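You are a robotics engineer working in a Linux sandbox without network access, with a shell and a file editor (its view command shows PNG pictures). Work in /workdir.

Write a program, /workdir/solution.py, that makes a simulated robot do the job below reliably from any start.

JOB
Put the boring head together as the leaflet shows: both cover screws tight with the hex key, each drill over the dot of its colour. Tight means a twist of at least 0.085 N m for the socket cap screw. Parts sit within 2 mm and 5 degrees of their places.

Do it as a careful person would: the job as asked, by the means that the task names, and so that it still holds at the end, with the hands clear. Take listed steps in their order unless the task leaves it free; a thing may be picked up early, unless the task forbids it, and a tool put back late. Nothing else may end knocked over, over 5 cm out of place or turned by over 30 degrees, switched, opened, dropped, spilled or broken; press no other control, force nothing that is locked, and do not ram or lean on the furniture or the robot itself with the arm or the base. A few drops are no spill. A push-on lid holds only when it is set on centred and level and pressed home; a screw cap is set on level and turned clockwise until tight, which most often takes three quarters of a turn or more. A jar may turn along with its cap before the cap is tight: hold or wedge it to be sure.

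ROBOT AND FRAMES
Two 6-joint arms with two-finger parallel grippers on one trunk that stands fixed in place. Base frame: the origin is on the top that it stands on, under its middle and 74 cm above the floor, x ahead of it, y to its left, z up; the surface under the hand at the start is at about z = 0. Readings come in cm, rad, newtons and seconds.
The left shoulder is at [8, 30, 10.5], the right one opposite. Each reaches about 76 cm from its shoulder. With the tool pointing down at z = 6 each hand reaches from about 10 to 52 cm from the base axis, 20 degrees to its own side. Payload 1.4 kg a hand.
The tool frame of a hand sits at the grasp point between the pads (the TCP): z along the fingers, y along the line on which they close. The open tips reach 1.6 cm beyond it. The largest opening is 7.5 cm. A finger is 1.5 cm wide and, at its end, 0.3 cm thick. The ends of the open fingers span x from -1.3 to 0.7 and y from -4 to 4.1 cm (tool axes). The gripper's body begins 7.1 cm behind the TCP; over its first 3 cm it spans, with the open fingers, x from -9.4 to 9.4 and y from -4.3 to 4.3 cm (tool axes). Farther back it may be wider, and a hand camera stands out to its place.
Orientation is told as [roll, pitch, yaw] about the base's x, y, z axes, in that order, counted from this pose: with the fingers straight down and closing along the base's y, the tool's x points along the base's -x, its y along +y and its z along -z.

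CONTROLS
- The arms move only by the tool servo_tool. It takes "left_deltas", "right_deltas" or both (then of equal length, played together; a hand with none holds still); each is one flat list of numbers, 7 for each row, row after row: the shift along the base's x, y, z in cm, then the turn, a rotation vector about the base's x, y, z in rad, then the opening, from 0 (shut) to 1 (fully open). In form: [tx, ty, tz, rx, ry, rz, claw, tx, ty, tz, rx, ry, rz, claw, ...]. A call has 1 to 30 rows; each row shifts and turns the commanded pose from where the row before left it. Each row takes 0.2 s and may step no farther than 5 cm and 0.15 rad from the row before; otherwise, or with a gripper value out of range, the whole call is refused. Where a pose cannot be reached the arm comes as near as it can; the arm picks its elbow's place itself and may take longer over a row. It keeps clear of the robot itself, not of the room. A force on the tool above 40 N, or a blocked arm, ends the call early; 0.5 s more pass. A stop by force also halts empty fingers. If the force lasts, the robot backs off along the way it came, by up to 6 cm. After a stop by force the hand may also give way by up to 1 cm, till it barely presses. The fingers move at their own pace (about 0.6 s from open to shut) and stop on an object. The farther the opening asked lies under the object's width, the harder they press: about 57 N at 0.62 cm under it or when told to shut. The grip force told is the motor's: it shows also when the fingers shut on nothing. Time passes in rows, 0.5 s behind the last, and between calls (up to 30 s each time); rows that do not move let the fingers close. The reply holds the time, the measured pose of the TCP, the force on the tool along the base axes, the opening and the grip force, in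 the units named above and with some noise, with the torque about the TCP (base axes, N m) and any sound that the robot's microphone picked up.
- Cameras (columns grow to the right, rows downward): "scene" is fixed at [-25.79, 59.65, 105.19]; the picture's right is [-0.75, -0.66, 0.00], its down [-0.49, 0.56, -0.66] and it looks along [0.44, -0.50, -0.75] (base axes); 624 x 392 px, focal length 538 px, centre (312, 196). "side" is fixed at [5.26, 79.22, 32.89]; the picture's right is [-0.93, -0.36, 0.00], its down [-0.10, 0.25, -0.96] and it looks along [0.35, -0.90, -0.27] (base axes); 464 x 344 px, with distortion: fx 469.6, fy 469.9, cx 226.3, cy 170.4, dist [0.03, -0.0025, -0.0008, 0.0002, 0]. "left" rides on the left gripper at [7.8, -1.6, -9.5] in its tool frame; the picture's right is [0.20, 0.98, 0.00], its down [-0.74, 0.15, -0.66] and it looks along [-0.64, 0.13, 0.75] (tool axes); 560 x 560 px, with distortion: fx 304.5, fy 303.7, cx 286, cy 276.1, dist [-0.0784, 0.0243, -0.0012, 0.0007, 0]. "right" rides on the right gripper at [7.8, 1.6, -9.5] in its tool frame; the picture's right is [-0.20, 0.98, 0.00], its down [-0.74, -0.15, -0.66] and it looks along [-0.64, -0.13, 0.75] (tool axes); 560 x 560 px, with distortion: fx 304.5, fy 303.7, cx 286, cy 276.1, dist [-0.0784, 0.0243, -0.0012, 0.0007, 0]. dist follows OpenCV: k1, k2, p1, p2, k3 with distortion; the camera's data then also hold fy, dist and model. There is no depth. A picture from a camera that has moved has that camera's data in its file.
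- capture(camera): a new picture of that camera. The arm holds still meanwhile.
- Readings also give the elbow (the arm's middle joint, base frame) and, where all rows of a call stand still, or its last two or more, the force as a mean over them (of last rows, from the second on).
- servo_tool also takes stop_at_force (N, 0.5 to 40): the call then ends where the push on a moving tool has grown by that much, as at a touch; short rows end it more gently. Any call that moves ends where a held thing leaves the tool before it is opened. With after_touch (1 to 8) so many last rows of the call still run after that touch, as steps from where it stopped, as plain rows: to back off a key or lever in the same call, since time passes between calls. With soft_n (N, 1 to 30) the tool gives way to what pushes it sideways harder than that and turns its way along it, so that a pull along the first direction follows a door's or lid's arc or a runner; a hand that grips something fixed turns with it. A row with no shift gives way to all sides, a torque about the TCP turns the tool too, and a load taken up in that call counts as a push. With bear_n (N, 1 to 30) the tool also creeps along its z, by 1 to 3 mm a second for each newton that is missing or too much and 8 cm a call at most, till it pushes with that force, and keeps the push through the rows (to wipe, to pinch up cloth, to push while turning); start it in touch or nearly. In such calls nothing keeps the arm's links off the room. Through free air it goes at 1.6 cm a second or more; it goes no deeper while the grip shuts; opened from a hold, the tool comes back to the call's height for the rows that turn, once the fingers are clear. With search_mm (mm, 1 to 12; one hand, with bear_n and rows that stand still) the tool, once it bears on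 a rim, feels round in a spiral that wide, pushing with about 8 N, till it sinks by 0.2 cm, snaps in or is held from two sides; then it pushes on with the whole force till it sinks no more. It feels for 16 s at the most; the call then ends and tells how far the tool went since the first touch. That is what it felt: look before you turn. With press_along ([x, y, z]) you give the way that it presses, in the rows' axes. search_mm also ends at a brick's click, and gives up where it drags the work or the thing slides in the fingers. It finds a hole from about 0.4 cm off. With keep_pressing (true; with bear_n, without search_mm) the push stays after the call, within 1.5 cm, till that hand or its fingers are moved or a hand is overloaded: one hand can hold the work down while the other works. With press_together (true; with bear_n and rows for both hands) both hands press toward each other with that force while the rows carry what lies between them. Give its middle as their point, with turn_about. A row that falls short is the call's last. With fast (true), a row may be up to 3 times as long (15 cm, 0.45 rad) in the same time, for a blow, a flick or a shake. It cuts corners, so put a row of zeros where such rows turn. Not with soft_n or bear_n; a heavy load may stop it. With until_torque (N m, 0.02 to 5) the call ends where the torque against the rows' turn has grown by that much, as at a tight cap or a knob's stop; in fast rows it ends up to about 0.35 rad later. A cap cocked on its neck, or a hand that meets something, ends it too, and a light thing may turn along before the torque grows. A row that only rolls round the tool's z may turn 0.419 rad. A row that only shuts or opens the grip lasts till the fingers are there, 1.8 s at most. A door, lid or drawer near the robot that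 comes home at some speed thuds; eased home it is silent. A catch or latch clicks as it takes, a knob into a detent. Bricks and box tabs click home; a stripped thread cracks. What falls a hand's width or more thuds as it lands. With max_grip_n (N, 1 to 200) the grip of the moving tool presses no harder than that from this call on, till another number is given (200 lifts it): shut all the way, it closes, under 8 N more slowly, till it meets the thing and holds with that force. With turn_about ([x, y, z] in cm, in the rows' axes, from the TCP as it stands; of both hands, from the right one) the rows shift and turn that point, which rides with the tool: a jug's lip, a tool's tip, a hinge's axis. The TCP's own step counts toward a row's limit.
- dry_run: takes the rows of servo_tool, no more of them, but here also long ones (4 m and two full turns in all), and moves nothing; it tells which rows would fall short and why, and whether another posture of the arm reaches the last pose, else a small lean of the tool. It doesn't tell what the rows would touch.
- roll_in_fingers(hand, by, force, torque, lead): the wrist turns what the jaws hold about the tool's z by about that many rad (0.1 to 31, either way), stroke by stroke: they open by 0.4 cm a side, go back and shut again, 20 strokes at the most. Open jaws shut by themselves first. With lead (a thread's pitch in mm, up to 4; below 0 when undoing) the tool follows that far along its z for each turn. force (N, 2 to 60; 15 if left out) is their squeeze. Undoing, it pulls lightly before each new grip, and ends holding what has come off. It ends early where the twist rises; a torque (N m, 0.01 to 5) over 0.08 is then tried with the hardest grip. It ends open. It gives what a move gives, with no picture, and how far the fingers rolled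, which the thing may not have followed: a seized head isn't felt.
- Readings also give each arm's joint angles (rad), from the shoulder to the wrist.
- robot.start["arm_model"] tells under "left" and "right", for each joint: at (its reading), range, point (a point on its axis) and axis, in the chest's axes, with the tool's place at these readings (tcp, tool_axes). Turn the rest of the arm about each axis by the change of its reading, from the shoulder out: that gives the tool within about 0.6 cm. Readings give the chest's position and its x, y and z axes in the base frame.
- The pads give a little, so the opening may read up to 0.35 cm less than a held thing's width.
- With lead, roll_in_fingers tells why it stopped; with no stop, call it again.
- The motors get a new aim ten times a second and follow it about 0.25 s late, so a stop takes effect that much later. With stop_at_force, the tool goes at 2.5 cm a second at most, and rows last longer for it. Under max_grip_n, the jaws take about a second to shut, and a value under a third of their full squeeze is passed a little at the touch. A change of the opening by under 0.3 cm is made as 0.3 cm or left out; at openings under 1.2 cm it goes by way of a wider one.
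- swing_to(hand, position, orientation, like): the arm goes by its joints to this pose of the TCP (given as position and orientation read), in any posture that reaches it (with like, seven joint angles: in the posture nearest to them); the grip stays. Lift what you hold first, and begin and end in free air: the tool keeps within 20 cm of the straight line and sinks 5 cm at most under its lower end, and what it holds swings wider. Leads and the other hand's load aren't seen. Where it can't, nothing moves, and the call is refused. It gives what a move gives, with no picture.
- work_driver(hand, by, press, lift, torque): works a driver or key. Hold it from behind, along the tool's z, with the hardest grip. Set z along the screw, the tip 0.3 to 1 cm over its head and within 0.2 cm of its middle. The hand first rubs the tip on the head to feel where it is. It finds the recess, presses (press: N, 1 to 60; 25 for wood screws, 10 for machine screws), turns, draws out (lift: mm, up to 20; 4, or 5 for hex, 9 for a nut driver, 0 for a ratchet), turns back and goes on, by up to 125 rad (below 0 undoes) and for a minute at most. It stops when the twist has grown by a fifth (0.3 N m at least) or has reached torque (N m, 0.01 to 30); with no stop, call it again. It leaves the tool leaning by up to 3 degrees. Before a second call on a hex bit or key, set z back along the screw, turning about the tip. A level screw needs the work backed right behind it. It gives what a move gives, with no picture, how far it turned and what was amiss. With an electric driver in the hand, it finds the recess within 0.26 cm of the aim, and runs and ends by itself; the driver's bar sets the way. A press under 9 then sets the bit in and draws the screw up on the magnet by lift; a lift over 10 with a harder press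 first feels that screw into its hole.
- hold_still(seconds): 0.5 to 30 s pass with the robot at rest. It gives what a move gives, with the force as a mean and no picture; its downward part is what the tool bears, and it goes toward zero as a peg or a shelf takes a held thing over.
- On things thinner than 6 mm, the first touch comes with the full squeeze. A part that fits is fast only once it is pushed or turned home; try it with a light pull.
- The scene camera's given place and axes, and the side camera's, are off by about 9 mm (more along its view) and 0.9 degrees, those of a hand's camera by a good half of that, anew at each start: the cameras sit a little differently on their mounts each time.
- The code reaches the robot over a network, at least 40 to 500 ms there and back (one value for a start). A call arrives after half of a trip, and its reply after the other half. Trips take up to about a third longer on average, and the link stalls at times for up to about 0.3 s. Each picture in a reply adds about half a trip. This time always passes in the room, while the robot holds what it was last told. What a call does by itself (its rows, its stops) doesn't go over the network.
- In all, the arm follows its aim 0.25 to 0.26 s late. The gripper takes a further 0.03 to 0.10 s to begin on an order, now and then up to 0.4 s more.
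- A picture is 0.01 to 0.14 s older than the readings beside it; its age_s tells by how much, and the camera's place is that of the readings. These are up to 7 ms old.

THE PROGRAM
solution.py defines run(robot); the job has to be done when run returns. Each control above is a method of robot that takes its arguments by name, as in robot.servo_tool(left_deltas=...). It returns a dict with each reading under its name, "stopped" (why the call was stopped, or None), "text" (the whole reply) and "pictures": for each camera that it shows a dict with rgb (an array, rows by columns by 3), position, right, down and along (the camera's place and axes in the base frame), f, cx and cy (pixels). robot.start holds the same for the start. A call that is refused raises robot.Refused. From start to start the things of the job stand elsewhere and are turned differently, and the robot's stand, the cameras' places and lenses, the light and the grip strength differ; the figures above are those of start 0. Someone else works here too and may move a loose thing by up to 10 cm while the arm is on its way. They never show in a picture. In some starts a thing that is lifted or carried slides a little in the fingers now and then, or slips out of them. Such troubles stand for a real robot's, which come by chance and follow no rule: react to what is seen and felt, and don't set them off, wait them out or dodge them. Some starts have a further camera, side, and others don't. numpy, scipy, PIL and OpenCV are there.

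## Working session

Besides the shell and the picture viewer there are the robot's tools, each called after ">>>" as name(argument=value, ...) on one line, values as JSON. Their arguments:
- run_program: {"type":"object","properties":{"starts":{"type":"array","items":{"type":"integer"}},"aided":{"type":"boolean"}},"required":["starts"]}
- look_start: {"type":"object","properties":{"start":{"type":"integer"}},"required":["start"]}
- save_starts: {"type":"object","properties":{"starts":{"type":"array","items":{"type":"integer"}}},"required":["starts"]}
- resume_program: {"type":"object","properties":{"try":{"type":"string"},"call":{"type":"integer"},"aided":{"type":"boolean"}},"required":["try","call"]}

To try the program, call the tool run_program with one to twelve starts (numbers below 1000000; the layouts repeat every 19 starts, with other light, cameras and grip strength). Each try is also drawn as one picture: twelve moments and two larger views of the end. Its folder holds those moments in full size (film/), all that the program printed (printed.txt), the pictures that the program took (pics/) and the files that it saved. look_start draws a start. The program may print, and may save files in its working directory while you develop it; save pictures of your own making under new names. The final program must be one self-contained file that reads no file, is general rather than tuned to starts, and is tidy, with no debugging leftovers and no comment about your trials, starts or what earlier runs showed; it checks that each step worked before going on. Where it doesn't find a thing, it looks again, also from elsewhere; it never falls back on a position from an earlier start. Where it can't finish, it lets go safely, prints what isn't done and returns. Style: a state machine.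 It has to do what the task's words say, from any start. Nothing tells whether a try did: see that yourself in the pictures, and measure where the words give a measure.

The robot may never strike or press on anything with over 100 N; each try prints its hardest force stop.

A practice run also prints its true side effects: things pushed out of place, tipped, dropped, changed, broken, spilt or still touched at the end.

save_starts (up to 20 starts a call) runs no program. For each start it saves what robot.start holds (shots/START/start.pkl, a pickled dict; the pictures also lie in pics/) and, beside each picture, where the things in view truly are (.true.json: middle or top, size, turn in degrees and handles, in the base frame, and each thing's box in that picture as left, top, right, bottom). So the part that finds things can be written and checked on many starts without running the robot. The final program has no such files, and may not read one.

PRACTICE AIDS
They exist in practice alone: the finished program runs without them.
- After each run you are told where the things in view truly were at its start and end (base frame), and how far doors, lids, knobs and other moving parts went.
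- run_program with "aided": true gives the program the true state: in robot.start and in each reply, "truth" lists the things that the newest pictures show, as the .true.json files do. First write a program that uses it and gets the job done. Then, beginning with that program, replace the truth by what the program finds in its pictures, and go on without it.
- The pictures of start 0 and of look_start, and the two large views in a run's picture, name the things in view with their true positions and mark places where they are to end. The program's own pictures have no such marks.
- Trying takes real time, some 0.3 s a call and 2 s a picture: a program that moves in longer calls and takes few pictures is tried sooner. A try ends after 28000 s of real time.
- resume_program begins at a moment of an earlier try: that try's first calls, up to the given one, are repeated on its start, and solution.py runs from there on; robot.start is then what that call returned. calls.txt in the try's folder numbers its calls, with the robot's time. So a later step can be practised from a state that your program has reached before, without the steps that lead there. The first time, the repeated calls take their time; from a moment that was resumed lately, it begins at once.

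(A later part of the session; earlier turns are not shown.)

```bash
cd /workdir; cat src/c_vision.py src/d_things.py
```

```text
# ---------------------------------------------------------------------------
# Vision: shapes of boxes and rods, fitted to the edges and colours of pictures
# ---------------------------------------------------------------------------

MAT, WOOD, GREEN, BRASS, RED, BLACK, STEEL, WHITE, HOLE, YELLOW, FINGER, BACKGROUND, DOT, UNKNOWN = range(14)

# Mean and spread of log(red / blue), log greenness and log brightness, with the mat's tint taken out.
COLOURS = {
    MAT: ((-0.52, 0.00, 0.0), (0.11, 0.05, 0.45)),
    WOOD: ((0.46, 0.00, 0.4), (0.17, 0.06, 0.60)),
    GREEN: ((0.03, 0.28, 0.0), (0.16, 0.09, 0.70)),
    BRASS: ((1.10, 0.30, -0.1), (0.42, 0.17, 0.70)),
    RED: ((1.10, -0.65, -0.4), (0.45, 0.25, 0.60)),
    BLACK: ((-0.15, 0.00, -1.3), (0.33, 0.08, 0.36)),
    STEEL: ((-0.03, 0.00, -0.1), (0.20, 0.06, 0.75)),
    WHITE: ((0.02, 0.00, 0.4), (0.14, 0.06, 0.50)),
    HOLE: ((0.10, 0.00, -1.0), (0.40, 0.12, 0.80)),
    YELLOW: ((1.60, 0.65, 0.2), (0.50, 0.22, 0.50)),
    FINGER: ((0.08, 0.00, -0.8), (0.16, 0.06, 0.42)),
}
QUARTER_TURN = np.array([[0.0, 1.0], [-1.0, 0.0]])
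BORDER = 30
FAR = 1e4
BACKDROP_SIZE = 50      # a solid larger than this is backdrop: its edges aren't used


class Picture:
    """A camera's picture without its distortion, with a likelihood map for each material."""

    def __init__(self, data, usual_tint=None):
        rows, cols = data["rgb"].shape[:2]
        self.f = float(data["f"])
        self.centre = np.array([data["cx"], data["cy"]], float) + BORDER
        given = np.array([[data["f"], 0, data["cx"]], [0, data.get("fy", data["f"]), data["cy"]], [0, 0, 1]], float)
        plain = np.array([[self.f, 0, self.centre[0]], [0, self.f, self.centre[1]], [0, 0, 1]])
        size = (cols + 2 * BORDER, rows + 2 * BORDER)
        mx, my = cv2.initUndistortRectifyMap(given, np.array(data.get("dist", np.zeros(5)), float), None, plain, size, cv2.CV_32FC1)
        self.rgb = cv2.remap(data["rgb"].astype(np.float32), mx - 0.5, my - 0.5, cv2.INTER_CUBIC, borderMode=cv2.BORDER_REPLICATE).clip(0, 255)
        # How far each pixel sees: nothing outside the frame, and no farther than the fingers where they are in the way.
        self.sight = np.where((mx > 2) & (my > 2) & (mx < cols - 2) & (my < rows - 2), FAR, 0).astype(np.float32)
        axes = np.array([data["right"], data["down"], data["along"]]).T
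        self.pose = shift_by(data["position"]) @ turn_by(rotvec(axes))
        self.trusted = False    # whether the pose is good enough to measure things by
        self.classify(usual_tint)

    def classify(self, usual_tint):
        """Takes the tint from the mat where enough of it shows, and rates every pixel for each material."""
        r, g, b = cv2.split(np.log(cv2.GaussianBlur(self.rgb, (0, 0), 0.7) + 12))
        colour = np.array([r - b, g - (r + b) / 2, (r + g + b) / 3])
        coarse = colour[:, ::4, ::4][:, self.sight[::4, ::4] > 0]
        mat = coarse[:, (coarse[0] < -0.3) & (abs(coarse[1]) < 0.15) & (coarse[2] > 4.0)]
        if mat.shape[1] > (20 if usual_tint is None else 300):
            self.tint = np.median(mat, 1) - COLOURS[MAT][0]
        else:
            self.tint = np.array([0, 0, 4.8]) if usual_tint is None else usual_tint
        self.likelihood = np.full((UNKNOWN + 1,) + r.shape, 0.5, np.float32)
        for material, (mean, spread) in COLOURS.items():
            off = 1 + sum(np.square((c - float(m)) / s) for c, m, s in zip(colour, mean + self.tint, spread)) / 8
            self.likelihood[material] = 1 / (off * off * off)
        self.likelihood[BACKGROUND] = np.square(np.square(1 - self.likelihood[FINGER]))
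        self.likelihood[DOT] = np.maximum(self.likelihood[RED], self.likelihood[BLACK])

    @property
    def eye(self):
        return self.pose[:3, 3]

    def project(self, points):
        local = apply(inv(self.pose), points)
        return local[..., :2] / np.maximum(local[..., 2:], 1e-3) * self.f + self.centre

    def rays(self, pixels):
        flat = (np.asarray(pixels, float) - self.centre) / self.f
        return unit(np.concatenate([flat, np.ones(flat.shape[:-1] + (1,))], -1)) @ self.pose[:3, :3].T

    def on_plane(self, pixels, height):
        rays = self.rays(pixels)
        return self.eye + rays * ((height - self.eye[2]) / np.minimum(rays[..., 2], -1e-3))[..., None]

    def index(self, pixels):
        rows, cols = self.sight.shape
        return np.rint(pixels[..., 1].clip(0, rows - 1)).astype(int), np.rint(pixels[..., 0].clip(0, cols - 1)).astype(int)

    def shows(self, pixels, distance):
        return self.sight[self.index(pixels)] > distance

    def rate(self, pixels, materials):
        return self.likelihood[(materials,) + self.index(pixels)]


def box(x, y, z, material):
    ranges = np.array([x, y, z], float)
    return False, shift(*ranges.mean(1)), np.diff(ranges)[:, 0] / 2, material


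def rod(radius, z0, z1, material):
    return True, shift(z=(z0 + z1) / 2), np.array([radius, radius, (z1 - z0) / 2]), material


def disc(radius, centre, material, facing=np.eye(4), layer=1):
    """A round mark or the mouth of a hole, lying on a face."""
    return True, shift(*centre) @ facing, np.array([radius, radius, 0.002 * layer]), material


class Shape:
    """Boxes and rods in one frame: casts rays at them and lists points along their edges."""

    def __init__(self, solids):
        self.solids = solids
        self.round = np.array([s[0] for s in solids])
        self.frames = np.array([s[1] for s in solids])
        self.sizes = np.array([s[2] for s in solids])
        self.materials = np.array([s[3] for s in solids] + [UNKNOWN])

    def placed(self, T):
        return [(kind, T @ frame, size, material) for kind, frame, size, material in self.solids]

    def cast(self, origin, rays):
        """For each ray: the distance to the first solid, that solid (-1 for none) and its face."""
        R = self.frames[:, :3, :3]
        o = np.einsum("mi,mij->mj", origin - self.frames[:, :3, 3], R)[:, :, None].astype(np.float32)
        d = (R.transpose(0, 2, 1) @ rays.T).astype(np.float32)
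        d[abs(d) < 1e-7] = 1e-7
        half = self.sizes[:, :, None].astype(np.float32) / abs(d)
        enter, leave = -o / d - half, -o / d + half
        k = self.round
        a = d[k, 0] ** 2 + d[k, 1] ** 2
        middle = -(o[k, 0] * d[k, 0] + o[k, 1] * d[k, 1]) / a
        chord = (self.sizes[k, :1] ** 2 - (o[k, 0] + middle * d[k, 0]) ** 2 - (o[k, 1] + middle * d[k, 1]) ** 2) / a
        chord = np.sign(chord) * np.sqrt(abs(chord))
        enter[k, 0] = enter[k, 1] = middle - chord
        leave[k, 0] = leave[k, 1] = middle + chord
        first = enter.max(1)
        first[(first > leave.min(1)) | (first < 0)] = FAR
        solid, each = first.argmin(0), np.arange(len(rays))
        distance = first[solid, each]
        return distance, np.where(distance < FAR, solid, -1), enter[solid, :, each].argmax(1)

    def distance(self, points, limit):
        """How far points are from the nearest solid, up to a limit; below zero inside it."""
        flat = points.reshape(-1, 3)
        nearest = np.full(len(flat), float(limit))
        x, y, z = np.ascontiguousarray(flat.T)
        for is_round, frame, size, _ in self.solids:
            if size.min() < 0.02:
                continue
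            centre, reach = frame[:3, 3], abs(frame[:3, :3]) @ size + limit
            near = np.flatnonzero(abs(y - centre[1]) < reach[1])
            near = near[(abs(x[near] - centre[0]) < reach[0]) & (abs(z[near] - centre[2]) < reach[2])]
            if len(near):
                local = abs((flat[near] - centre) @ frame[:3, :3])
                if is_round:
                    local = np.c_[np.hypot(local[:, 0], local[:, 1]), local[:, 2]]
                beyond = local - size[-local.shape[1]:]
                nearest[near] = np.minimum(nearest[near], norm(np.maximum(beyond, 0)) + np.minimum(beyond.max(1), 0))
        return nearest.reshape(points.shape[:-1])

    @cached_property
    def fixed_edges(self):
        """Rows of a point on an edge, in units of its solid's size, the edge's tangent and the solid's number."""
        rows = []
        for k, (is_round, _, size, _) in enumerate(self.solids):
            if is_round:
                a = np.linspace(0, 2 * math.pi, int(np.clip(size[0] * 45, 16, 60)), endpoint=False)
                for end in (1, -1)[: 1 + (size[2] > 0.02)]:
                    rows.append(np.c_[np.cos(a), np.sin(a), a * 0 + end, -np.sin(a), np.cos(a), a * 0, a * 0 + k])
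            elif size.max() < BACKDROP_SIZE:
                for axis in range(3):
                    count = int(min(size[axis] * 2 / 0.3, 90))
                    for u, v in ((1, 1), (1, -1), (-1, 1), (-1, -1)) * (count > 0):
                        row = np.zeros((count, 7))
                        row[:, axis] = (np.arange(count) + 0.5) * 2 / count - 1
                        row[:, (axis + 1) % 3], row[:, (axis + 2) % 3], row[:, 3 + axis], row[:, 6] = u, v, 1, k
                        rows.append(row)
        return np.vstack(rows)

    @cached_property
    def outline(self):
        return self.place_rows(self.fixed_edges)[0]

    def place_rows(self, rows):
        k = rows[:, 6].astype(int)
        R = self.frames[k, :3, :3]
        return np.einsum("nij,nj->ni", R, rows[:, :3] * self.sizes[k]) + self.frames[k, :3, 3], np.einsum("nij,nj->ni", R, rows[:, 3:6])

    def edges(self, eye):
        """Points on the edges and on the rods' outlines as seen from eye, with their tangents."""
        rows = [self.fixed_edges]
        for k in np.flatnonzero(self.round & (self.sizes[:, 2] > 0.1)):
            x, y, _ = apply(inv(self.frames[k]), eye)
            if math.hypot(x, y) > self.sizes[k, 0]:
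                count = max(2, int(self.sizes[k, 2] * 2 / 0.09))
                z = (np.arange(count) + 0.5) * 2 / count - 1
                for side in (-1, 1):
                    a = math.atan2(y, x) + side * math.acos(self.sizes[k, 0] / math.hypot(x, y))
                    rows.append(np.c_[z * 0 + math.cos(a), z * 0 + math.sin(a), z, z * 0, z * 0, z * 0 + 1, z * 0 + k])
        return self.place_rows(np.vstack(rows))

    def visible_edges(self, picture, T, others):
        """The edge points that stand out clearly in a picture, their normals there and the materials on their two sides."""
        eye = picture.eye
        points, tangents = self.edges(apply(inv(T), eye))
        world = apply(T, points)
        pixels, depth = picture.project(world), norm(world - eye)
        along = picture.project(world + 0.01 * tangents @ T[:3, :3].T) - pixels
        keep = np.flatnonzero(picture.shows(pixels, depth) & (norm(along) > 0.02))
        scene = Shape(self.placed(T) + list(others))
        keep = keep[scene.cast(eye, unit(world[keep] - eye))[0] > depth[keep] - 0.04]
        across = unit(along[keep]) @ QUARTER_TURN
        probes = pixels[keep] + np.array([-2.2, -0.4, 0.4, 2.2])[:, None, None] * across
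        distance, solid, face = (a.reshape(4, -1) for a in scene.cast(eye, picture.rays(probes.reshape(-1, 2))))
        material = np.where(picture.shows(probes, distance - 1), scene.materials[solid], FINGER)
        look = np.where(material == FINGER, -1, material * 3 + face)
        step = abs(distance[1] - distance[2]) > 0.05 * depth[keep]
        clear = ((look[1] != look[2]) | step) & (look[0] == look[1]) & (look[2] == look[3])
        clear &= (material[1] != UNKNOWN) | (material[2] != UNKNOWN)
        clear &= picture.shows(probes[0], depth[keep]) & picture.shows(probes[3], depth[keep])
        return points[keep[clear]], across[clear], material[1:3, clear]


class EdgeMatches:
    """The edge points of a shape that a picture should show, each with the picture's edges near it."""

    def __init__(self, picture, shape, T, others, reach):
        self.picture = picture
        self.points, self.across, self.sides = shape.visible_edges(picture, T, others)
        self.pixels = picture.project(apply(T, self.points))
        if len(self.points):
            self.search(reach)

    def search(self, reach):
        """Finds the steps in colour across each edge and rates them by the materials on their two sides."""
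        picture = self.picture
        s = np.arange(-reach - 1.5, reach + 1.6, 0.5)
        line = self.pixels[:, None] + s[None, :, None] * self.across[:, None]
        along = self.across[:, None, ::-1] * [1, -1]
        profile = sum(cv2.remap(picture.rgb, (line + k * along).astype(np.float32), None, cv2.INTER_LINEAR) for k in (-1, 0, 1)) / 3
        profile = cv2.GaussianBlur(profile, (5, 1), 0.9)
        slope = norm(profile[:, 2:] - profile[:, :-2])
        before, peak, after = slope[:, :-2], slope[:, 1:-1], slope[:, 2:]
        self.offsets = s[2:-2] + 0.25 * (after - before) / np.maximum(2 * peak - before - after, 1e-3)
        line, side = line[:, 2:-2], 2.0 * self.across[:, None]
        fits = picture.rate(line - side, self.sides[0][:, None]) * picture.rate(line + side, self.sides[1][:, None])
        strength = peak ** 2 / (peak ** 2 + 12.0 ** 2)
        self.weights = ((peak > before) & (peak >= after) & picture.shows(line, 0)) * strength * fits / (fits + 0.02)
        self.offsets[self.weights == 0] = 0

    def pull(self, T, sigma):
        """How far, in pixels, each point has to go to meet its edge, and how sure that is."""
        gone = ((self.picture.project(apply(T, self.points)) - self.pixels) * self.across).sum(1)
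        gaps = self.offsets - gone[:, None]
        weights = self.weights * np.exp(-0.5 * (gaps / sigma) ** 2)
        total = weights.sum(1)
        return (weights * gaps).sum(1) / (total + 1e-9), total / (total + 0.15)

    def jacobian(self, T, pivot):
        camera = self.picture.pose
        world = apply(T, self.points)
        local = apply(inv(camera), world)
        g = np.c_[self.across, -(self.across * local[:, :2]).sum(1) / local[:, 2]] * (self.picture.f / local[:, 2:])
        g = g @ camera[:3, :3].T
        return np.c_[g, np.cross(world - pivot, g)]


@dataclass
class Fit:
    pose: np.ndarray
    covariance: np.ndarray      # of a twist about the fit's pivot
    support: float              # share of the expected edge points that were found
    count: int                  # number of expected edge points
    strain: float               # distance from the first guess, in its standard deviations
    matches: list


def fit_edges(shape, guess, freedom, pivot, pictures, others=(), sigmas=(4.0, 2.0, 1.0)):
    """Moves a shape until its edges lie on those of the pictures.

    The columns of freedom are the twists about pivot that it may make, each one standard deviation long.
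    """
    x, T = np.zeros(freedom.shape[1]), guess
    information, matches = np.eye(len(x)), []
    for sigma in sigmas:
        matches = [EdgeMatches(p, shape, T, others, math.ceil(2.5 * sigma + 1)) for p in pictures]
        matches = [m for m in matches if len(m.points)]
        for _ in range(6):
            information, gradient = np.eye(len(x)), -x
            for m in matches:
                gaps, sure = m.pull(T, sigma)
                J = m.jacobian(T, pivot + (freedom @ x)[:3]) @ freedom
                sure = sure / (sigma ** 2 * (0.5 + sure.sum() / 150))
                information = information + J.T @ (J * sure[:, None])
                gradient = gradient + J.T @ (gaps * sure)
            x = x + np.linalg.solve(information, gradient)
            T = twisted(guess, freedom @ x, pivot)
    sure = np.concatenate([m.pull(T, 0.7)[1] for m in matches] + [np.zeros(0)])
    support = float(sure.sum() / max(len(sure), 1))
    return Fit(T, freedom @ np.linalg.inv(information) @ freedom.T, support, len(sure), norm(x), matches)


def fit_colours(shape, guess, freedom, pivot, picture, others=()):
    """Rough search for the pose at which the faces of a shape lie on their colours in a picture."""
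    rows, cols = picture.sight.shape
    rays, eye = picture.rays(np.mgrid[-40:cols + 40:6, -40:rows + 40:6].reshape(2, -1).T), picture.eye
    scene = Shape(shape.placed(guess) + list(others))
    distance, solid, _ = scene.cast(eye, rays)
    keep = (solid < len(shape.solids)) & (scene.materials[solid] != UNKNOWN)
    points, materials = (eye + rays * distance[:, None])[keep], scene.materials[solid[keep]]
    if len(points) < 50:
        return guess
    random = np.random.default_rng(0)
    keep = random.random(len(points)) < np.where(materials <= WOOD, 600, 250) / np.bincount(materials)[materials]
    points, materials = points[keep], materials[keep]
    rating = np.where(picture.sight < FAR, np.float32(-0.15), np.minimum(np.log((picture.likelihood + 0.03) * 5), 0))
    for layer in rating:
        layer[:] = cv2.GaussianBlur(layer, (0, 0), 2.0)
    mean, spread = np.zeros(freedom.shape[1]), np.eye(freedom.shape[1])
    for _ in range(16):
        trials = random.multivariate_normal(mean, spread, 400)
        pixels = picture.project(apply(twisted(np.eye(4), trials @ freedom.T, pivot), points))
        scores = rating[(materials,) + picture.index(pixels)].sum(1) - 1.5 * (trials ** 2).sum(1)
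        best = trials[np.argsort(scores)[-50:]]
        spread = 0.85 * (best - mean).T @ (best - mean) / len(best) + 0.15 * spread
        mean = best.mean(0)
    return twisted(guess, freedom @ mean, pivot)


# ---------------------------------------------------------------------------
# The kit, in its own frame: the origin is on the table under the middle of the housing
# ---------------------------------------------------------------------------

MAT_X, MAT_Y, MAT_TOP = (-16.0, 16.0), (-41.5, 38.4), 0.9
POCKET_FLOOR, BODY_TOP, COVER_THICKNESS = 3.14, 4.1, 0.8
BUSHINGS = [8.0 - 3.2 * k for k in range(6)]
SCREW_HOLES = [11.2, -11.2]
PIN_HOLE = -14.4
DOTS = np.array([(-2.9, y, 2.8) for y in BUSHINGS])
SPINDLE_RACK = [(x, y) for x in (-4.6, 2.0) for y in (18.6, 24.8, 31.0)]
DRILL_RACK = [(x, y) for x in (-3.0, 2.0) for y in (-23.0, -27.4, -31.8)]
SCREW_BLOCK = [(-10.0, 1.0), (-10.0, 5.5)]
PIN_BLOCK, KEY_BLOCK = (-10.0, -6.5), (10.5, -27.0)
COVER_STRIPS = shift(10.8, 0.0, 1.8)


def kit_shape():
    def block(at, half_x, half_y, top):
        return box((at[0] - half_x, at[0] + half_x), (at[1] - half_y, at[1] + half_y), (MAT_TOP, top), WOOD)

    solids = [
        box((-50, 40), (-70, 70), (-4, 0), WOOD),
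        box(MAT_X, MAT_Y, (0, MAT_TOP), WOOD), box(MAT_X, MAT_Y, (MAT_TOP, MAT_TOP + 0.01), MAT),
        box((-3.76, 3.76), (-16.17, 13.13), (MAT_TOP, 1.4), GREEN), box((-1.58, 1.58), (-15.78, -12.6), (1.4, BODY_TOP), GREEN),
        box((-2.9, 2.9), (-12.6, 12.6), (1.4, POCKET_FLOOR), STEEL), box((-2.902, -2.9), (-10.03, 10.03), (1.87, 3.73), WHITE),
        block((-1.3, 24.8), 5.1, 8.0, 2.1), block((-0.5, -27.4), 3.8, 5.7, 2.5), block(KEY_BLOCK, 1.6, 1.6, 3.9),
        block(PIN_BLOCK, 1.3, 1.3, 2.3), block((-10.0, 3.25), 1.3, 3.55, 2.1),
        disc(0.41, (0, PIN_HOLE, BODY_TOP), HOLE), disc(0.45, (*PIN_BLOCK, 2.3), HOLE)]
    for side in (-1, 1):
        solids += [box(sorted((1.9 * side, 2.9 * side)), (-12.6, 12.6), (POCKET_FLOOR, BODY_TOP), STEEL),
                   box((-1.9, 1.9), sorted((9.9 * side, 12.6 * side)), (POCKET_FLOOR, BODY_TOP), STEEL),
                   block((10.8, 6.4 * side), 3.3, 0.4, 1.8)]
    for y, dot in zip(BUSHINGS, DOTS):
        solids += [disc(0.75, (0, y, POCKET_FLOOR), BRASS), disc(0.48, (0, y, POCKET_FLOOR), HOLE, layer=2),
                   disc(0.69, dot, DOT, ry(math.pi / 2), layer=2)]
    solids += [disc(0.29, (0, y, BODY_TOP), HOLE) for y in SCREW_HOLES]
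    solids += [disc(0.53, (*at, 2.1), HOLE) for at in SPINDLE_RACK] + [disc(0.33, (*at, 2.1), HOLE) for at in SCREW_BLOCK]
    return Shape(solids)


KIT = kit_shape()
LEAFLET = Shape([box((0, 0.4), (-24, 22), (0, 34), UNKNOWN)]).placed(shift(17.6) @ ry(0.45))
ROBOT_FEET = (Shape([rod(5.5, 0, 70, FINGER)]).solids
              + [solid for y in (-30, 30) for solid in Shape([rod(5.0, 0, 14, FINGER), box((-4, 4), (-10.5, 10.5), (0, 0.6), FINGER)]).placed(shift(6, y))])


def ground_under(point):
    return 20.0 - float(KIT.cast(np.r_[point[:2], 20.0], -UP[None])[0].clip(0, 20)[0])


@dataclass(eq=False)
class Kind:
    """A kind of part. Its frame has the origin at the middle of its foot and z up its axis, as it stands in its place."""
    name: str
    count: int
    shape: Shape
    colour: int         # the material by which it is spotted
    tilts: tuple        # the tilts of its axis at which it can rest on a flat top
    sockets: list       # the poses in which the racks hold it
    hold: float         # where along its axis the fingers take it
    width: float        # its width there
    pads: tuple         # the points between the fingers, as x and z of the tool, that may meet this place
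    is_round: bool = True

    def resting(self, tilt, heading, place):
        """Its pose at rest on a top, with its middle over a place."""
        T = rz(heading) @ ry(tilt)
        points = apply(T, self.shape.outline)
        middle = apply(T, self.middle)
        return shift(place[0] - middle[0], place[1] - middle[1], place[2] - points[:, 2].min()) @ T

    @property
    def length(self):
        return float((self.shape.frames[:, 2, 3] + self.shape.sizes[:, 2]).max())

    @property
    def middle(self):
        return UP * self.length / 2


def drill_kind(name, colour):
    shape = Shape([rod(0.49, 0, 2.55, STEEL), rod(0.34, 2.55, 5.25, colour), rod(0.39, 5.25, 5.45, STEEL), rod(0.08, 5.45, 5.7, STEEL)])
    return Kind(name, 3, shape, colour, (0, 1.6), [shift(*at, 1.2) for at in DRILL_RACK], 4.4, 0.8, ((0, 0.3), (0, 1.15)))


SPINDLE = Kind(
    "spindle", 6, Shape([rod(0.49, 0, 1.08, STEEL), rod(1.64, 1.08, 1.84, BRASS), rod(0.785, 1.84, 5.2, STEEL), disc(0.49, (0, 0, 5.2), HOLE)]),
    BRASS, (0, 0.78, 1.78), [shift(*at, 1.1) for at in SPINDLE_RACK], 3.9, 1.57, ((0, 0.3), (0, 0.9)))
COVER = Kind(
    "cover", 1, Shape([box((-2.72, 2.72), (-12.5, 12.5), (0, COVER_THICKNESS), STEEL)]
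                      + [disc(0.81, (0, y, COVER_THICKNESS), HOLE) for y in BUSHINGS] + [disc(0.3, (0, y, COVER_THICKNESS), HOLE) for y in SCREW_HOLES]),
    STEEL, (0,), [COVER_STRIPS], 0.45, 5.44, ((0, 1.25), (0.3, 1.25)), is_round=False)
SCREW = Kind(
    "screw", 2, Shape([rod(0.29, 0, 1.4, BLACK), rod(0.49, 1.4, 2.0, BLACK)]),
    BLACK, (1.4, 0.7, math.pi), [shift(*at, 0.9) for at in SCREW_BLOCK], 1.7, 1.0, ((0, 1.25), (0.3, 1.35), (-0.3, 1.35)))
KEY = Kind(
    "key", 1, Shape([rod(0.26, 0, 7.45, STEEL), box((-0.76, 0.76), (-3.52, 3.52), (7.45, 8.92), YELLOW)]),
    YELLOW, (1.48,), [shift(*KEY_BLOCK, 1.1)], 8.2, 1.6, ((-0.8, -1.0), (0, 0)), is_round=False)
RED_DRILL, BLACK_DRILL = drill_kind("red drill", RED), drill_kind("black drill", BLACK)
PIN = Kind(
    "index pin", 1, Shape([rod(0.375, 0, 1.83, BRASS), rod(0.68, 1.83, 3.45, BRASS), rod(0.22, 3.45, 4.9, BRASS)]),
    BRASS, (0, 1.42, 1.85), [shift(*PIN_BLOCK, 0.9)], 2.75, 1.36, ((0, 0.9), (0, 1.1)))
KINDS = (SPINDLE, COVER, SCREW, KEY, RED_DRILL, BLACK_DRILL, PIN)


@dataclass(eq=False)
class Part:
    kind: Kind
    pose: np.ndarray
    seated: bool = False
    seen_from: float = math.inf     # the distance from which its pose was measured

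    @property
    def solids(self):
        return self.kind.shape.placed(self.pose)

    @property
    def middle(self):
        return apply(self.pose, self.kind.middle)


# ---------------------------------------------------------------------------
# The gripper, in the tool frame; a finger's y counts outward from its inner face
# ---------------------------------------------------------------------------

# Cross-sections of a finger from its tip to its root: z, x of its front and back edges, x of its ridge, and its thickness there.
FINGER_SECTIONS = ((1.6, 0.55, -0.48, 0.6, 0.26), (0.2, 0.7, -1.75, 0.6, 0.5), (-1.96, 0.95, -3.7, 0.6, 1.1),
                   (-3.6, 1.15, -6.0, 0.6, 1.85), (-5.3, 1.3, -10.5, 0.6, 3.0))
FINGER_OUTLINE = np.array([(-3.7, 0.13, -1.96), (-1.75, 0, 0.2), (-0.48, 0, 1.58), (0.53, 0.01, 1.6),
                           (0.61, 0.26, 1.6), (0.61, 0.75, -1.13), (0.61, 1.6, -3.18)])
FINGER_OUTLINE_POINTS = (20, 20, 10, 4, 30, 30)
FINGER_CORNERS = np.array([[(front, 0, z), (ridge, thick, z), (back, 0.15 + thick * 0.25, z), (back, 0, z)]
                           for z, front, back, ridge, thick in FINGER_SECTIONS])
WRIST_BALLS = np.array([(3.5, 0, 0, 4.0), (7.0, 0, 0, 4.0), (0, 0, 7.4, 5.0), (0, 0, 0, 4.5)])


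def both_fingers(points, width):
    points = points + (0, width / 2, 0)
    return np.array([points, points * (1, -1, 1)])


def finger_skin():
    """Points on a finger's surface, closer together toward its tip, each with the berth that it should be given."""
    rows = []
    for lower, upper, spacing in zip(FINGER_CORNERS, FINGER_CORNERS[1:], (0.45, 0.7, 1.0, 1.3)):
        for ring in np.linspace(lower, upper, math.ceil((lower[0, 2] - upper[0, 2]) / spacing), endpoint=False):
            for a, b in zip(ring, np.roll(ring, -1, 0)):
                rows.extend(np.linspace(a, b, math.ceil(norm(b - a) / spacing), endpoint=False))
    points = np.array(rows)
    return points, np.interp(-points[:, 2], (-1.6, 0, 5), (0, 0.08, 0.5))


FINGER_SKIN, FINGER_BERTH = finger_skin()


def gripper_balls(width, mount):
    """Balls, as rows of x, y, z and radius, that cover the fingers, the gripper's body and its camera."""
    fingers = np.c_[both_fingers(FINGER_SKIN, width).reshape(-1, 3), np.tile(FINGER_BERTH, 2)]
    rail = [(x, y, -6.6, 1.7) for x in np.linspace(-10, 0.3, 6) for y in np.linspace(-1, 1, 6) * max(4.3, width / 2 + 2)]
    motor = [(-4.4, 0, z, 3.8) for z in (-10, -13)]
    camera = [(*point, 2.1) for point in np.linspace((0, 0, -9.5), mount[:3, 3] + (0.7, 0, -0.8), 5)]
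    return np.vstack([fingers, rail, motor, camera])


def hide_behind_gripper(picture, width):
    """Shortens the sight of a picture, whose pose is in the tool frame, where the gripper is in the way."""
    rows, cols = picture.sight.shape
    rays = picture.rays(np.moveaxis(np.mgrid[0.5:rows:2, 0.5:cols:2][::-1], 0, -1)).astype(np.float32)
    sight = np.full(rays.shape[:2], FAR, np.float32)
    pieces = [both_fingers(FINGER_CORNERS[k:k + 2].reshape(-1, 3), width) for k in range(len(FINGER_CORNERS) - 1)]
    body = np.array([(x, y, z) for x in (-11, 1.4) for y in (-8, 8) for z in (-8, -5.0)])
    for corners in [finger for pair in pieces for finger in pair] + [body]:
        pixels = picture.project(corners) / 2
        (u0, v0), (u1, v1) = pixels.min(0).clip(0).astype(int), pixels.max(0).clip(0, FAR).astype(int) + 2
        planes = ConvexHull(corners).equations
        toward = rays[v0:v1, u0:u1] @ planes[:, :3].T + 1e-9
        meets = -(planes[:, :3] @ picture.eye + planes[:, 3]) / toward
        enter, leave = np.where(toward < 0, meets, 0).max(-1), np.where(toward > 0, meets, FAR).min(-1)
        sight[v0:v1, u0:u1] = np.minimum(sight[v0:v1, u0:u1], np.where(enter < leave, enter, FAR))
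    sight = cv2.resize(cv2.erode(sight, np.ones((3, 3))), (cols, rows), interpolation=cv2.INTER_NEAREST)
    picture.sight = np.minimum(picture.sight, sight)


class FingerOutline:
    """The edges of the two fingers that the hand's own camera sees against the background."""

    def __init__(self, width):
        steps = np.concatenate([k + (np.arange(n) + 0.5) / n for k, n in enumerate(FINGER_OUTLINE_POINTS)])
        k = steps.astype(int)
        tangents = FINGER_OUTLINE[k + 1] - FINGER_OUTLINE[k]
        self.points = both_fingers(FINGER_OUTLINE[k] + tangents * (steps - k)[:, None], width).reshape(-1, 3)
        self.tangents = np.vstack([tangents, tangents * (-1, 1, -1)])

    def visible_edges(self, picture, T, others):
        world = apply(T, self.points)
        along = picture.project(world + 0.01 * self.tangents @ T[:3, :3].T) - picture.project(world)
        return self.points, unit(along) @ QUARTER_TURN, np.array([[BACKGROUND], [FINGER]]).repeat(len(world), 1)
```

```bash
cd /workdir; cat src/e_hand.py src/f_planning.py
```

```text
# ---------------------------------------------------------------------------
# A hand: its readings, its moves and its camera
# ---------------------------------------------------------------------------

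FULL_OPENING = 7.5
ROWS_PER_CALL = 30


class Trouble(Exception):
    """A step did not go as it should."""


class Hand:
    def __init__(self, robot, name, kit_in_base):
        self.robot, self.name = robot, name
        self.joints, self.ways = None, np.zeros(6)
        self.note(robot.start)
        self.claw = self.width / FULL_OPENING
        self.held = None        # the part between the fingers, with its pose in the tool frame
        picture = Picture(robot.start["pictures"][name])
        self.tint, self.mount_freedom, self.mount_fits = picture.tint, spreads(0.4, 0.007), 0
        picture.pose = inv(self.reading) @ picture.pose
        self.calibration = Calibration(inv(kit_in_base) @ SHOULDERS[name], picture.pose)
        self.find_fingers(picture)

    def note(self, reply):
        self.reply = reply
        roll, pitch, yaw = reply[self.name + "_orientation"]
        self.reading = shift_by(reply[self.name + "_position"]) @ rz(yaw) @ ry(pitch) @ rx(roll) @ DOWN
        joints = inverse(inv(SHOULDERS[self.name]) @ self.reading)
        if self.joints is not None:
            self.ways = np.clip(self.ways + (joints - self.joints) / 0.004, -1, 1)
        self.joints = joints
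        self.width = reply[self.name + "_gripper_width"]

    @property
    def pose(self):
        return self.calibration.tool(self.joints, self.ways)

    def as_read(self, direction):
        """A direction in the kit's frame, in the axes of the robot's rows."""
        return (self.reading @ inv(self.pose))[:3, :3] @ direction

    def send(self, steps, **options):
        rows = np.c_[steps, np.full(len(steps), self.claw)]
        self.note(self.robot.servo_tool(**{self.name + "_deltas": rows.ravel().tolist()}, **options))
        return self.reply["stopped"]

    def drive(self, path, step=3.5, turn=0.12, **options):
        """Moves through a dense path of joint angles, from where the arm has got to. Tells why it stopped, if it did."""
        path = np.vstack([self.joints, path])
        poses = forward(path)
        steps = difference(poses[1:], poses[:-1])
        progress = np.r_[0, np.cumsum(np.maximum(norm(steps[:, :3]) / step, norm(steps[:, 3:]) / turn) + 1e-9)]
        marks = np.linspace(0, progress[-1], math.ceil(progress[-1]) + 1)
        poses = forward(np.array([np.interp(marks, progress, column) for column in path.T]).T)
        steps = difference(poses[1:], poses[:-1])
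        for first in range(0, len(steps), ROWS_PER_CALL):
            if self.send(steps[first:first + ROWS_PER_CALL], **options):
                break
        return self.reply["stopped"]

    def slide(self, target, step=2.0, **options):
        """Moves the tool along a straight line."""
        start = self.pose
        poses = twisted(start, np.linspace(0, 1, 13)[1:, None] * difference(target, start), start[:3, 3])
        ways = np.clip(self.ways + (self.calibration.joints(target, self.ways) - self.joints) / 0.004, -1, 1)
        path = self.calibration.joints(poses, ways)
        if joint_margin(path).min() < -0.02:
            raise Trouble(f"the {self.name} arm is at the end of its reach")
        return self.drive(path, step, **options)

    def settle(self, target, tolerance=0.04, point=(0, 0, 0), tries=4):
        """Corrects the tool's pose until a point of the tool is where the target puts it."""
        for _ in range(tries):
            if norm(apply(target, point) - apply(self.pose, point)) < tolerance and norm(difference(target, self.pose)[3:]) < 0.012:
                return
            if self.slide(target):
                raise Trouble(f"the {self.name} hand met something")

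    def open_to(self, width, **options):
        self.claw = min(width / FULL_OPENING, 1.0)
        self.send(np.zeros((1, 6)), **options)

    def balls(self, width=None):
        """Balls that cover the hand and what it holds, in the tool frame."""
        balls = gripper_balls(self.width if width is None else width, self.calibration.mount)
        if self.held and width is None:
            points = apply(self.held.pose, self.held.kind.shape.outline[::3])
            balls = np.vstack([balls, np.c_[points, np.zeros(len(points))]])
        return balls

    def find_fingers(self, picture):
        """Refines the camera's place on the hand from the outline of the fingers."""
        sigmas = (16, 8, 4, 2, 1) if self.mount_fits == 0 else (2, 1)
        fit = fit_edges(FingerOutline(self.width), np.eye(4), self.mount_freedom, picture.eye, [picture], sigmas=sigmas)
        if fit.support > 0.6:
            picture.pose = self.calibration.mount = inv(fit.pose) @ picture.pose
            self.mount_freedom = np.linalg.cholesky(fit.covariance + spreads(0.003, 0.0002) ** 2)
            self.mount_fits += 1

    def capture(self):
        """A new picture, with its pose in the tool frame."""
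        picture = Picture(self.robot.capture(camera=self.name)["pictures"][self.name], self.tint)
        self.tint, picture.pose = picture.tint, self.calibration.mount
        if self.mount_fits < 6 and not self.held:
            self.find_fingers(picture)
        hide_behind_gripper(picture, self.width)
        return picture


# ---------------------------------------------------------------------------
# Planning: ways through the room, and grasps that serve at both ends of a carry
# ---------------------------------------------------------------------------

BERTH = 2.0             # kept from everything on the way, where the two ends allow it
JOINT_RESERVE = 0.07
LEANS = np.radians(np.arange(-105, 106, 5))


def clearance(room, hand, joints, balls):
    """How far the hand and its wrist stay from everything in the room, for rows of joint angles."""
    tools, small = hand.calibration.tool(joints), balls[:, 3] < 1
    large = np.concatenate([apply(tools, balls[~small, :3]), apply(hand.calibration.wrist(joints), WRIST_BALLS[:, :3])], -2)
    radii = np.r_[balls[~small, 3], WRIST_BALLS[:, 3]]
    return np.minimum((room.distance(apply(tools, balls[small, :3]), BERTH + 0.5) - balls[small, 3]).min(-1),
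                      (room.distance(large, BERTH + radii.max()) - radii).min(-1))


def sweep(joints):
    """How far the hand has gone at each point of a path of joint angles."""
    corners = apply(forward(joints), [(0, 0, 2), (8, 0, -10), (-9, 0, -6)])
    return np.r_[0, np.cumsum(norm(np.diff(corners, axis=0)).max(1))]


def densify(corners, spacing=0.8):
    legs = [np.linspace(a, b, math.ceil(sweep(np.linspace(a, b, 5))[-1] / spacing) + 1)[1:] for a, b in zip(corners, corners[1:])]
    return np.vstack([corners[0]] + legs)


def raised(joints, height):
    """Joint angles with the tool higher up, leaning outward as far as the arm needs for it."""
    T = shift(z=height) @ forward(joints)
    outward = apply(rz(joints[0]), (0, -1, 0))
    options = inverse(twisted(T, np.linspace(0, 0.6, 13)[:, None] * np.r_[0, 0, 0, outward], T[:3, 3]))
    good = np.flatnonzero(joint_margin(options) > min(JOINT_RESERVE, joint_margin(joints) - 1e-6))
    return options[good[0]] if len(good) else joints - (0, height / 45, 0, 0, 0, 0)


def find_route(room, hand, goal):
    """A path of joint angles from where the hand is to a goal, as short as a good berth allows."""
    start, balls = hand.joints, hand.balls()
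    ends = clearance(room, hand, np.array([start, goal]), balls)
    heights = (0, 2, 4, 7, 11)
    options = [[start, raised(start, a), raised(goal, b), goal] for a in heights for b in heights]
    options += [[start, raised(start, a), raised((start + goal) / 2, b), raised(goal, a), goal] for a in heights[1:] for b in (8, 14, 20)]
    random = np.random.default_rng(0)
    for _ in range(60):
        via = raised((start + goal) / 2, 8) + random.normal(0, 0.3, 6)
        options.append([start, raised(start, random.choice(heights)), via.clip(JOINTS_LOW + 0.1, JOINTS_HIGH - 0.1),
                        raised(goal, random.choice(heights)), goal])
    best, best_cost = None, math.inf
    for k, corners in enumerate(options):
        if best is not None and k >= len(options) - 60 and best_cost < 1.5 * sweep(best)[-1]:
            break
        if sweep(np.array(corners))[-1] > best_cost:
            continue
        path = densify(corners)
        gone = sweep(path)
        if gone[-1] < best_cost:
            clear = clearance(room, hand, path, balls)
            wanted = np.minimum(BERTH, np.minimum(ends[0] + 0.35 * gone, ends[1] + 0.35 * (gone[-1] - gone)))
            cost = gone[-1] + 25 * np.maximum(wanted - clear, 0).sum()
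            if cost < best_cost and (clear > np.minimum(wanted - 0.25, wanted / 2)).all():
                best, best_cost = path, cost
    if best is None:
        raise Trouble(f"the {hand.name} hand finds no clear way")
    return best


@dataclass(eq=False)
class Station:
    """A pose at which a part is taken or left, and how far straight up from there the hand must be able to go."""
    pose: np.ndarray
    lift: float
    spins: np.ndarray       # the turns about the part's axis at which the fingers may hold it there


def station(kind, T, lift):
    """Turns a round part's frame so that its y axis is level, and lists the spins that make sense."""
    tilt = float(angle(T[:3, 2], UP))
    if kind.is_round:
        T = shift_by(T[:3, 3]) @ rz(math.atan2(T[1, 2], T[0, 2])) @ ry(tilt)
    return Station(T, lift, np.arange(0, 2 * math.pi, math.pi / 12 if kind.is_round and tilt < 0.3 else math.pi))


def part_in_tool(kind, lean, pad):
    """The pose in the tool frame of a part that is held with the tool leaning off its axis, toward the camera's side."""
    return shift(pad[0], 0, pad[1]) @ DOWN @ ry(lean) @ shift(z=-kind.hold)


def approach_opening(kind):
    return min(kind.width + 1.2, FULL_OPENING)


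def station_costs(room, hand, kind, at, holds):
    """The cost of serving a station with each hold and spin; infinite where the arm can't or the hand would touch."""
    tools = at.pose @ rz(at.spins) @ inv(holds)[:, None]
    joints = hand.calibration.joints(shift(z=np.linspace(0, at.lift, 3))[:, None, None] @ tools)
    margin = joint_margin(joints).min(0)
    costs = np.full(margin.shape, np.inf)
    good = (margin > JOINT_RESERVE) & (tools[..., 2, 2] < -0.3) & (hand.calibration.wrist(joints[0])[..., 2, 3] > 10)
    if good.any():
        joints = joints[:, good]
        clear = clearance(room, hand, joints, hand.balls(approach_opening(kind))).min(0)
        tilt = np.arccos(-tools[good][:, 2, 2])
        cost = (5 * np.maximum(0.3 - margin[good], 0) + 2 * np.maximum(0.8 - clear, 0) + tilt ** 2
                + 0.3 * joints[0, :, 4] ** 2 + 0.1 * joints[0, :, 5] ** 2)
        costs[good] = np.where(clear > 0.02, cost, np.inf)
    return costs
```

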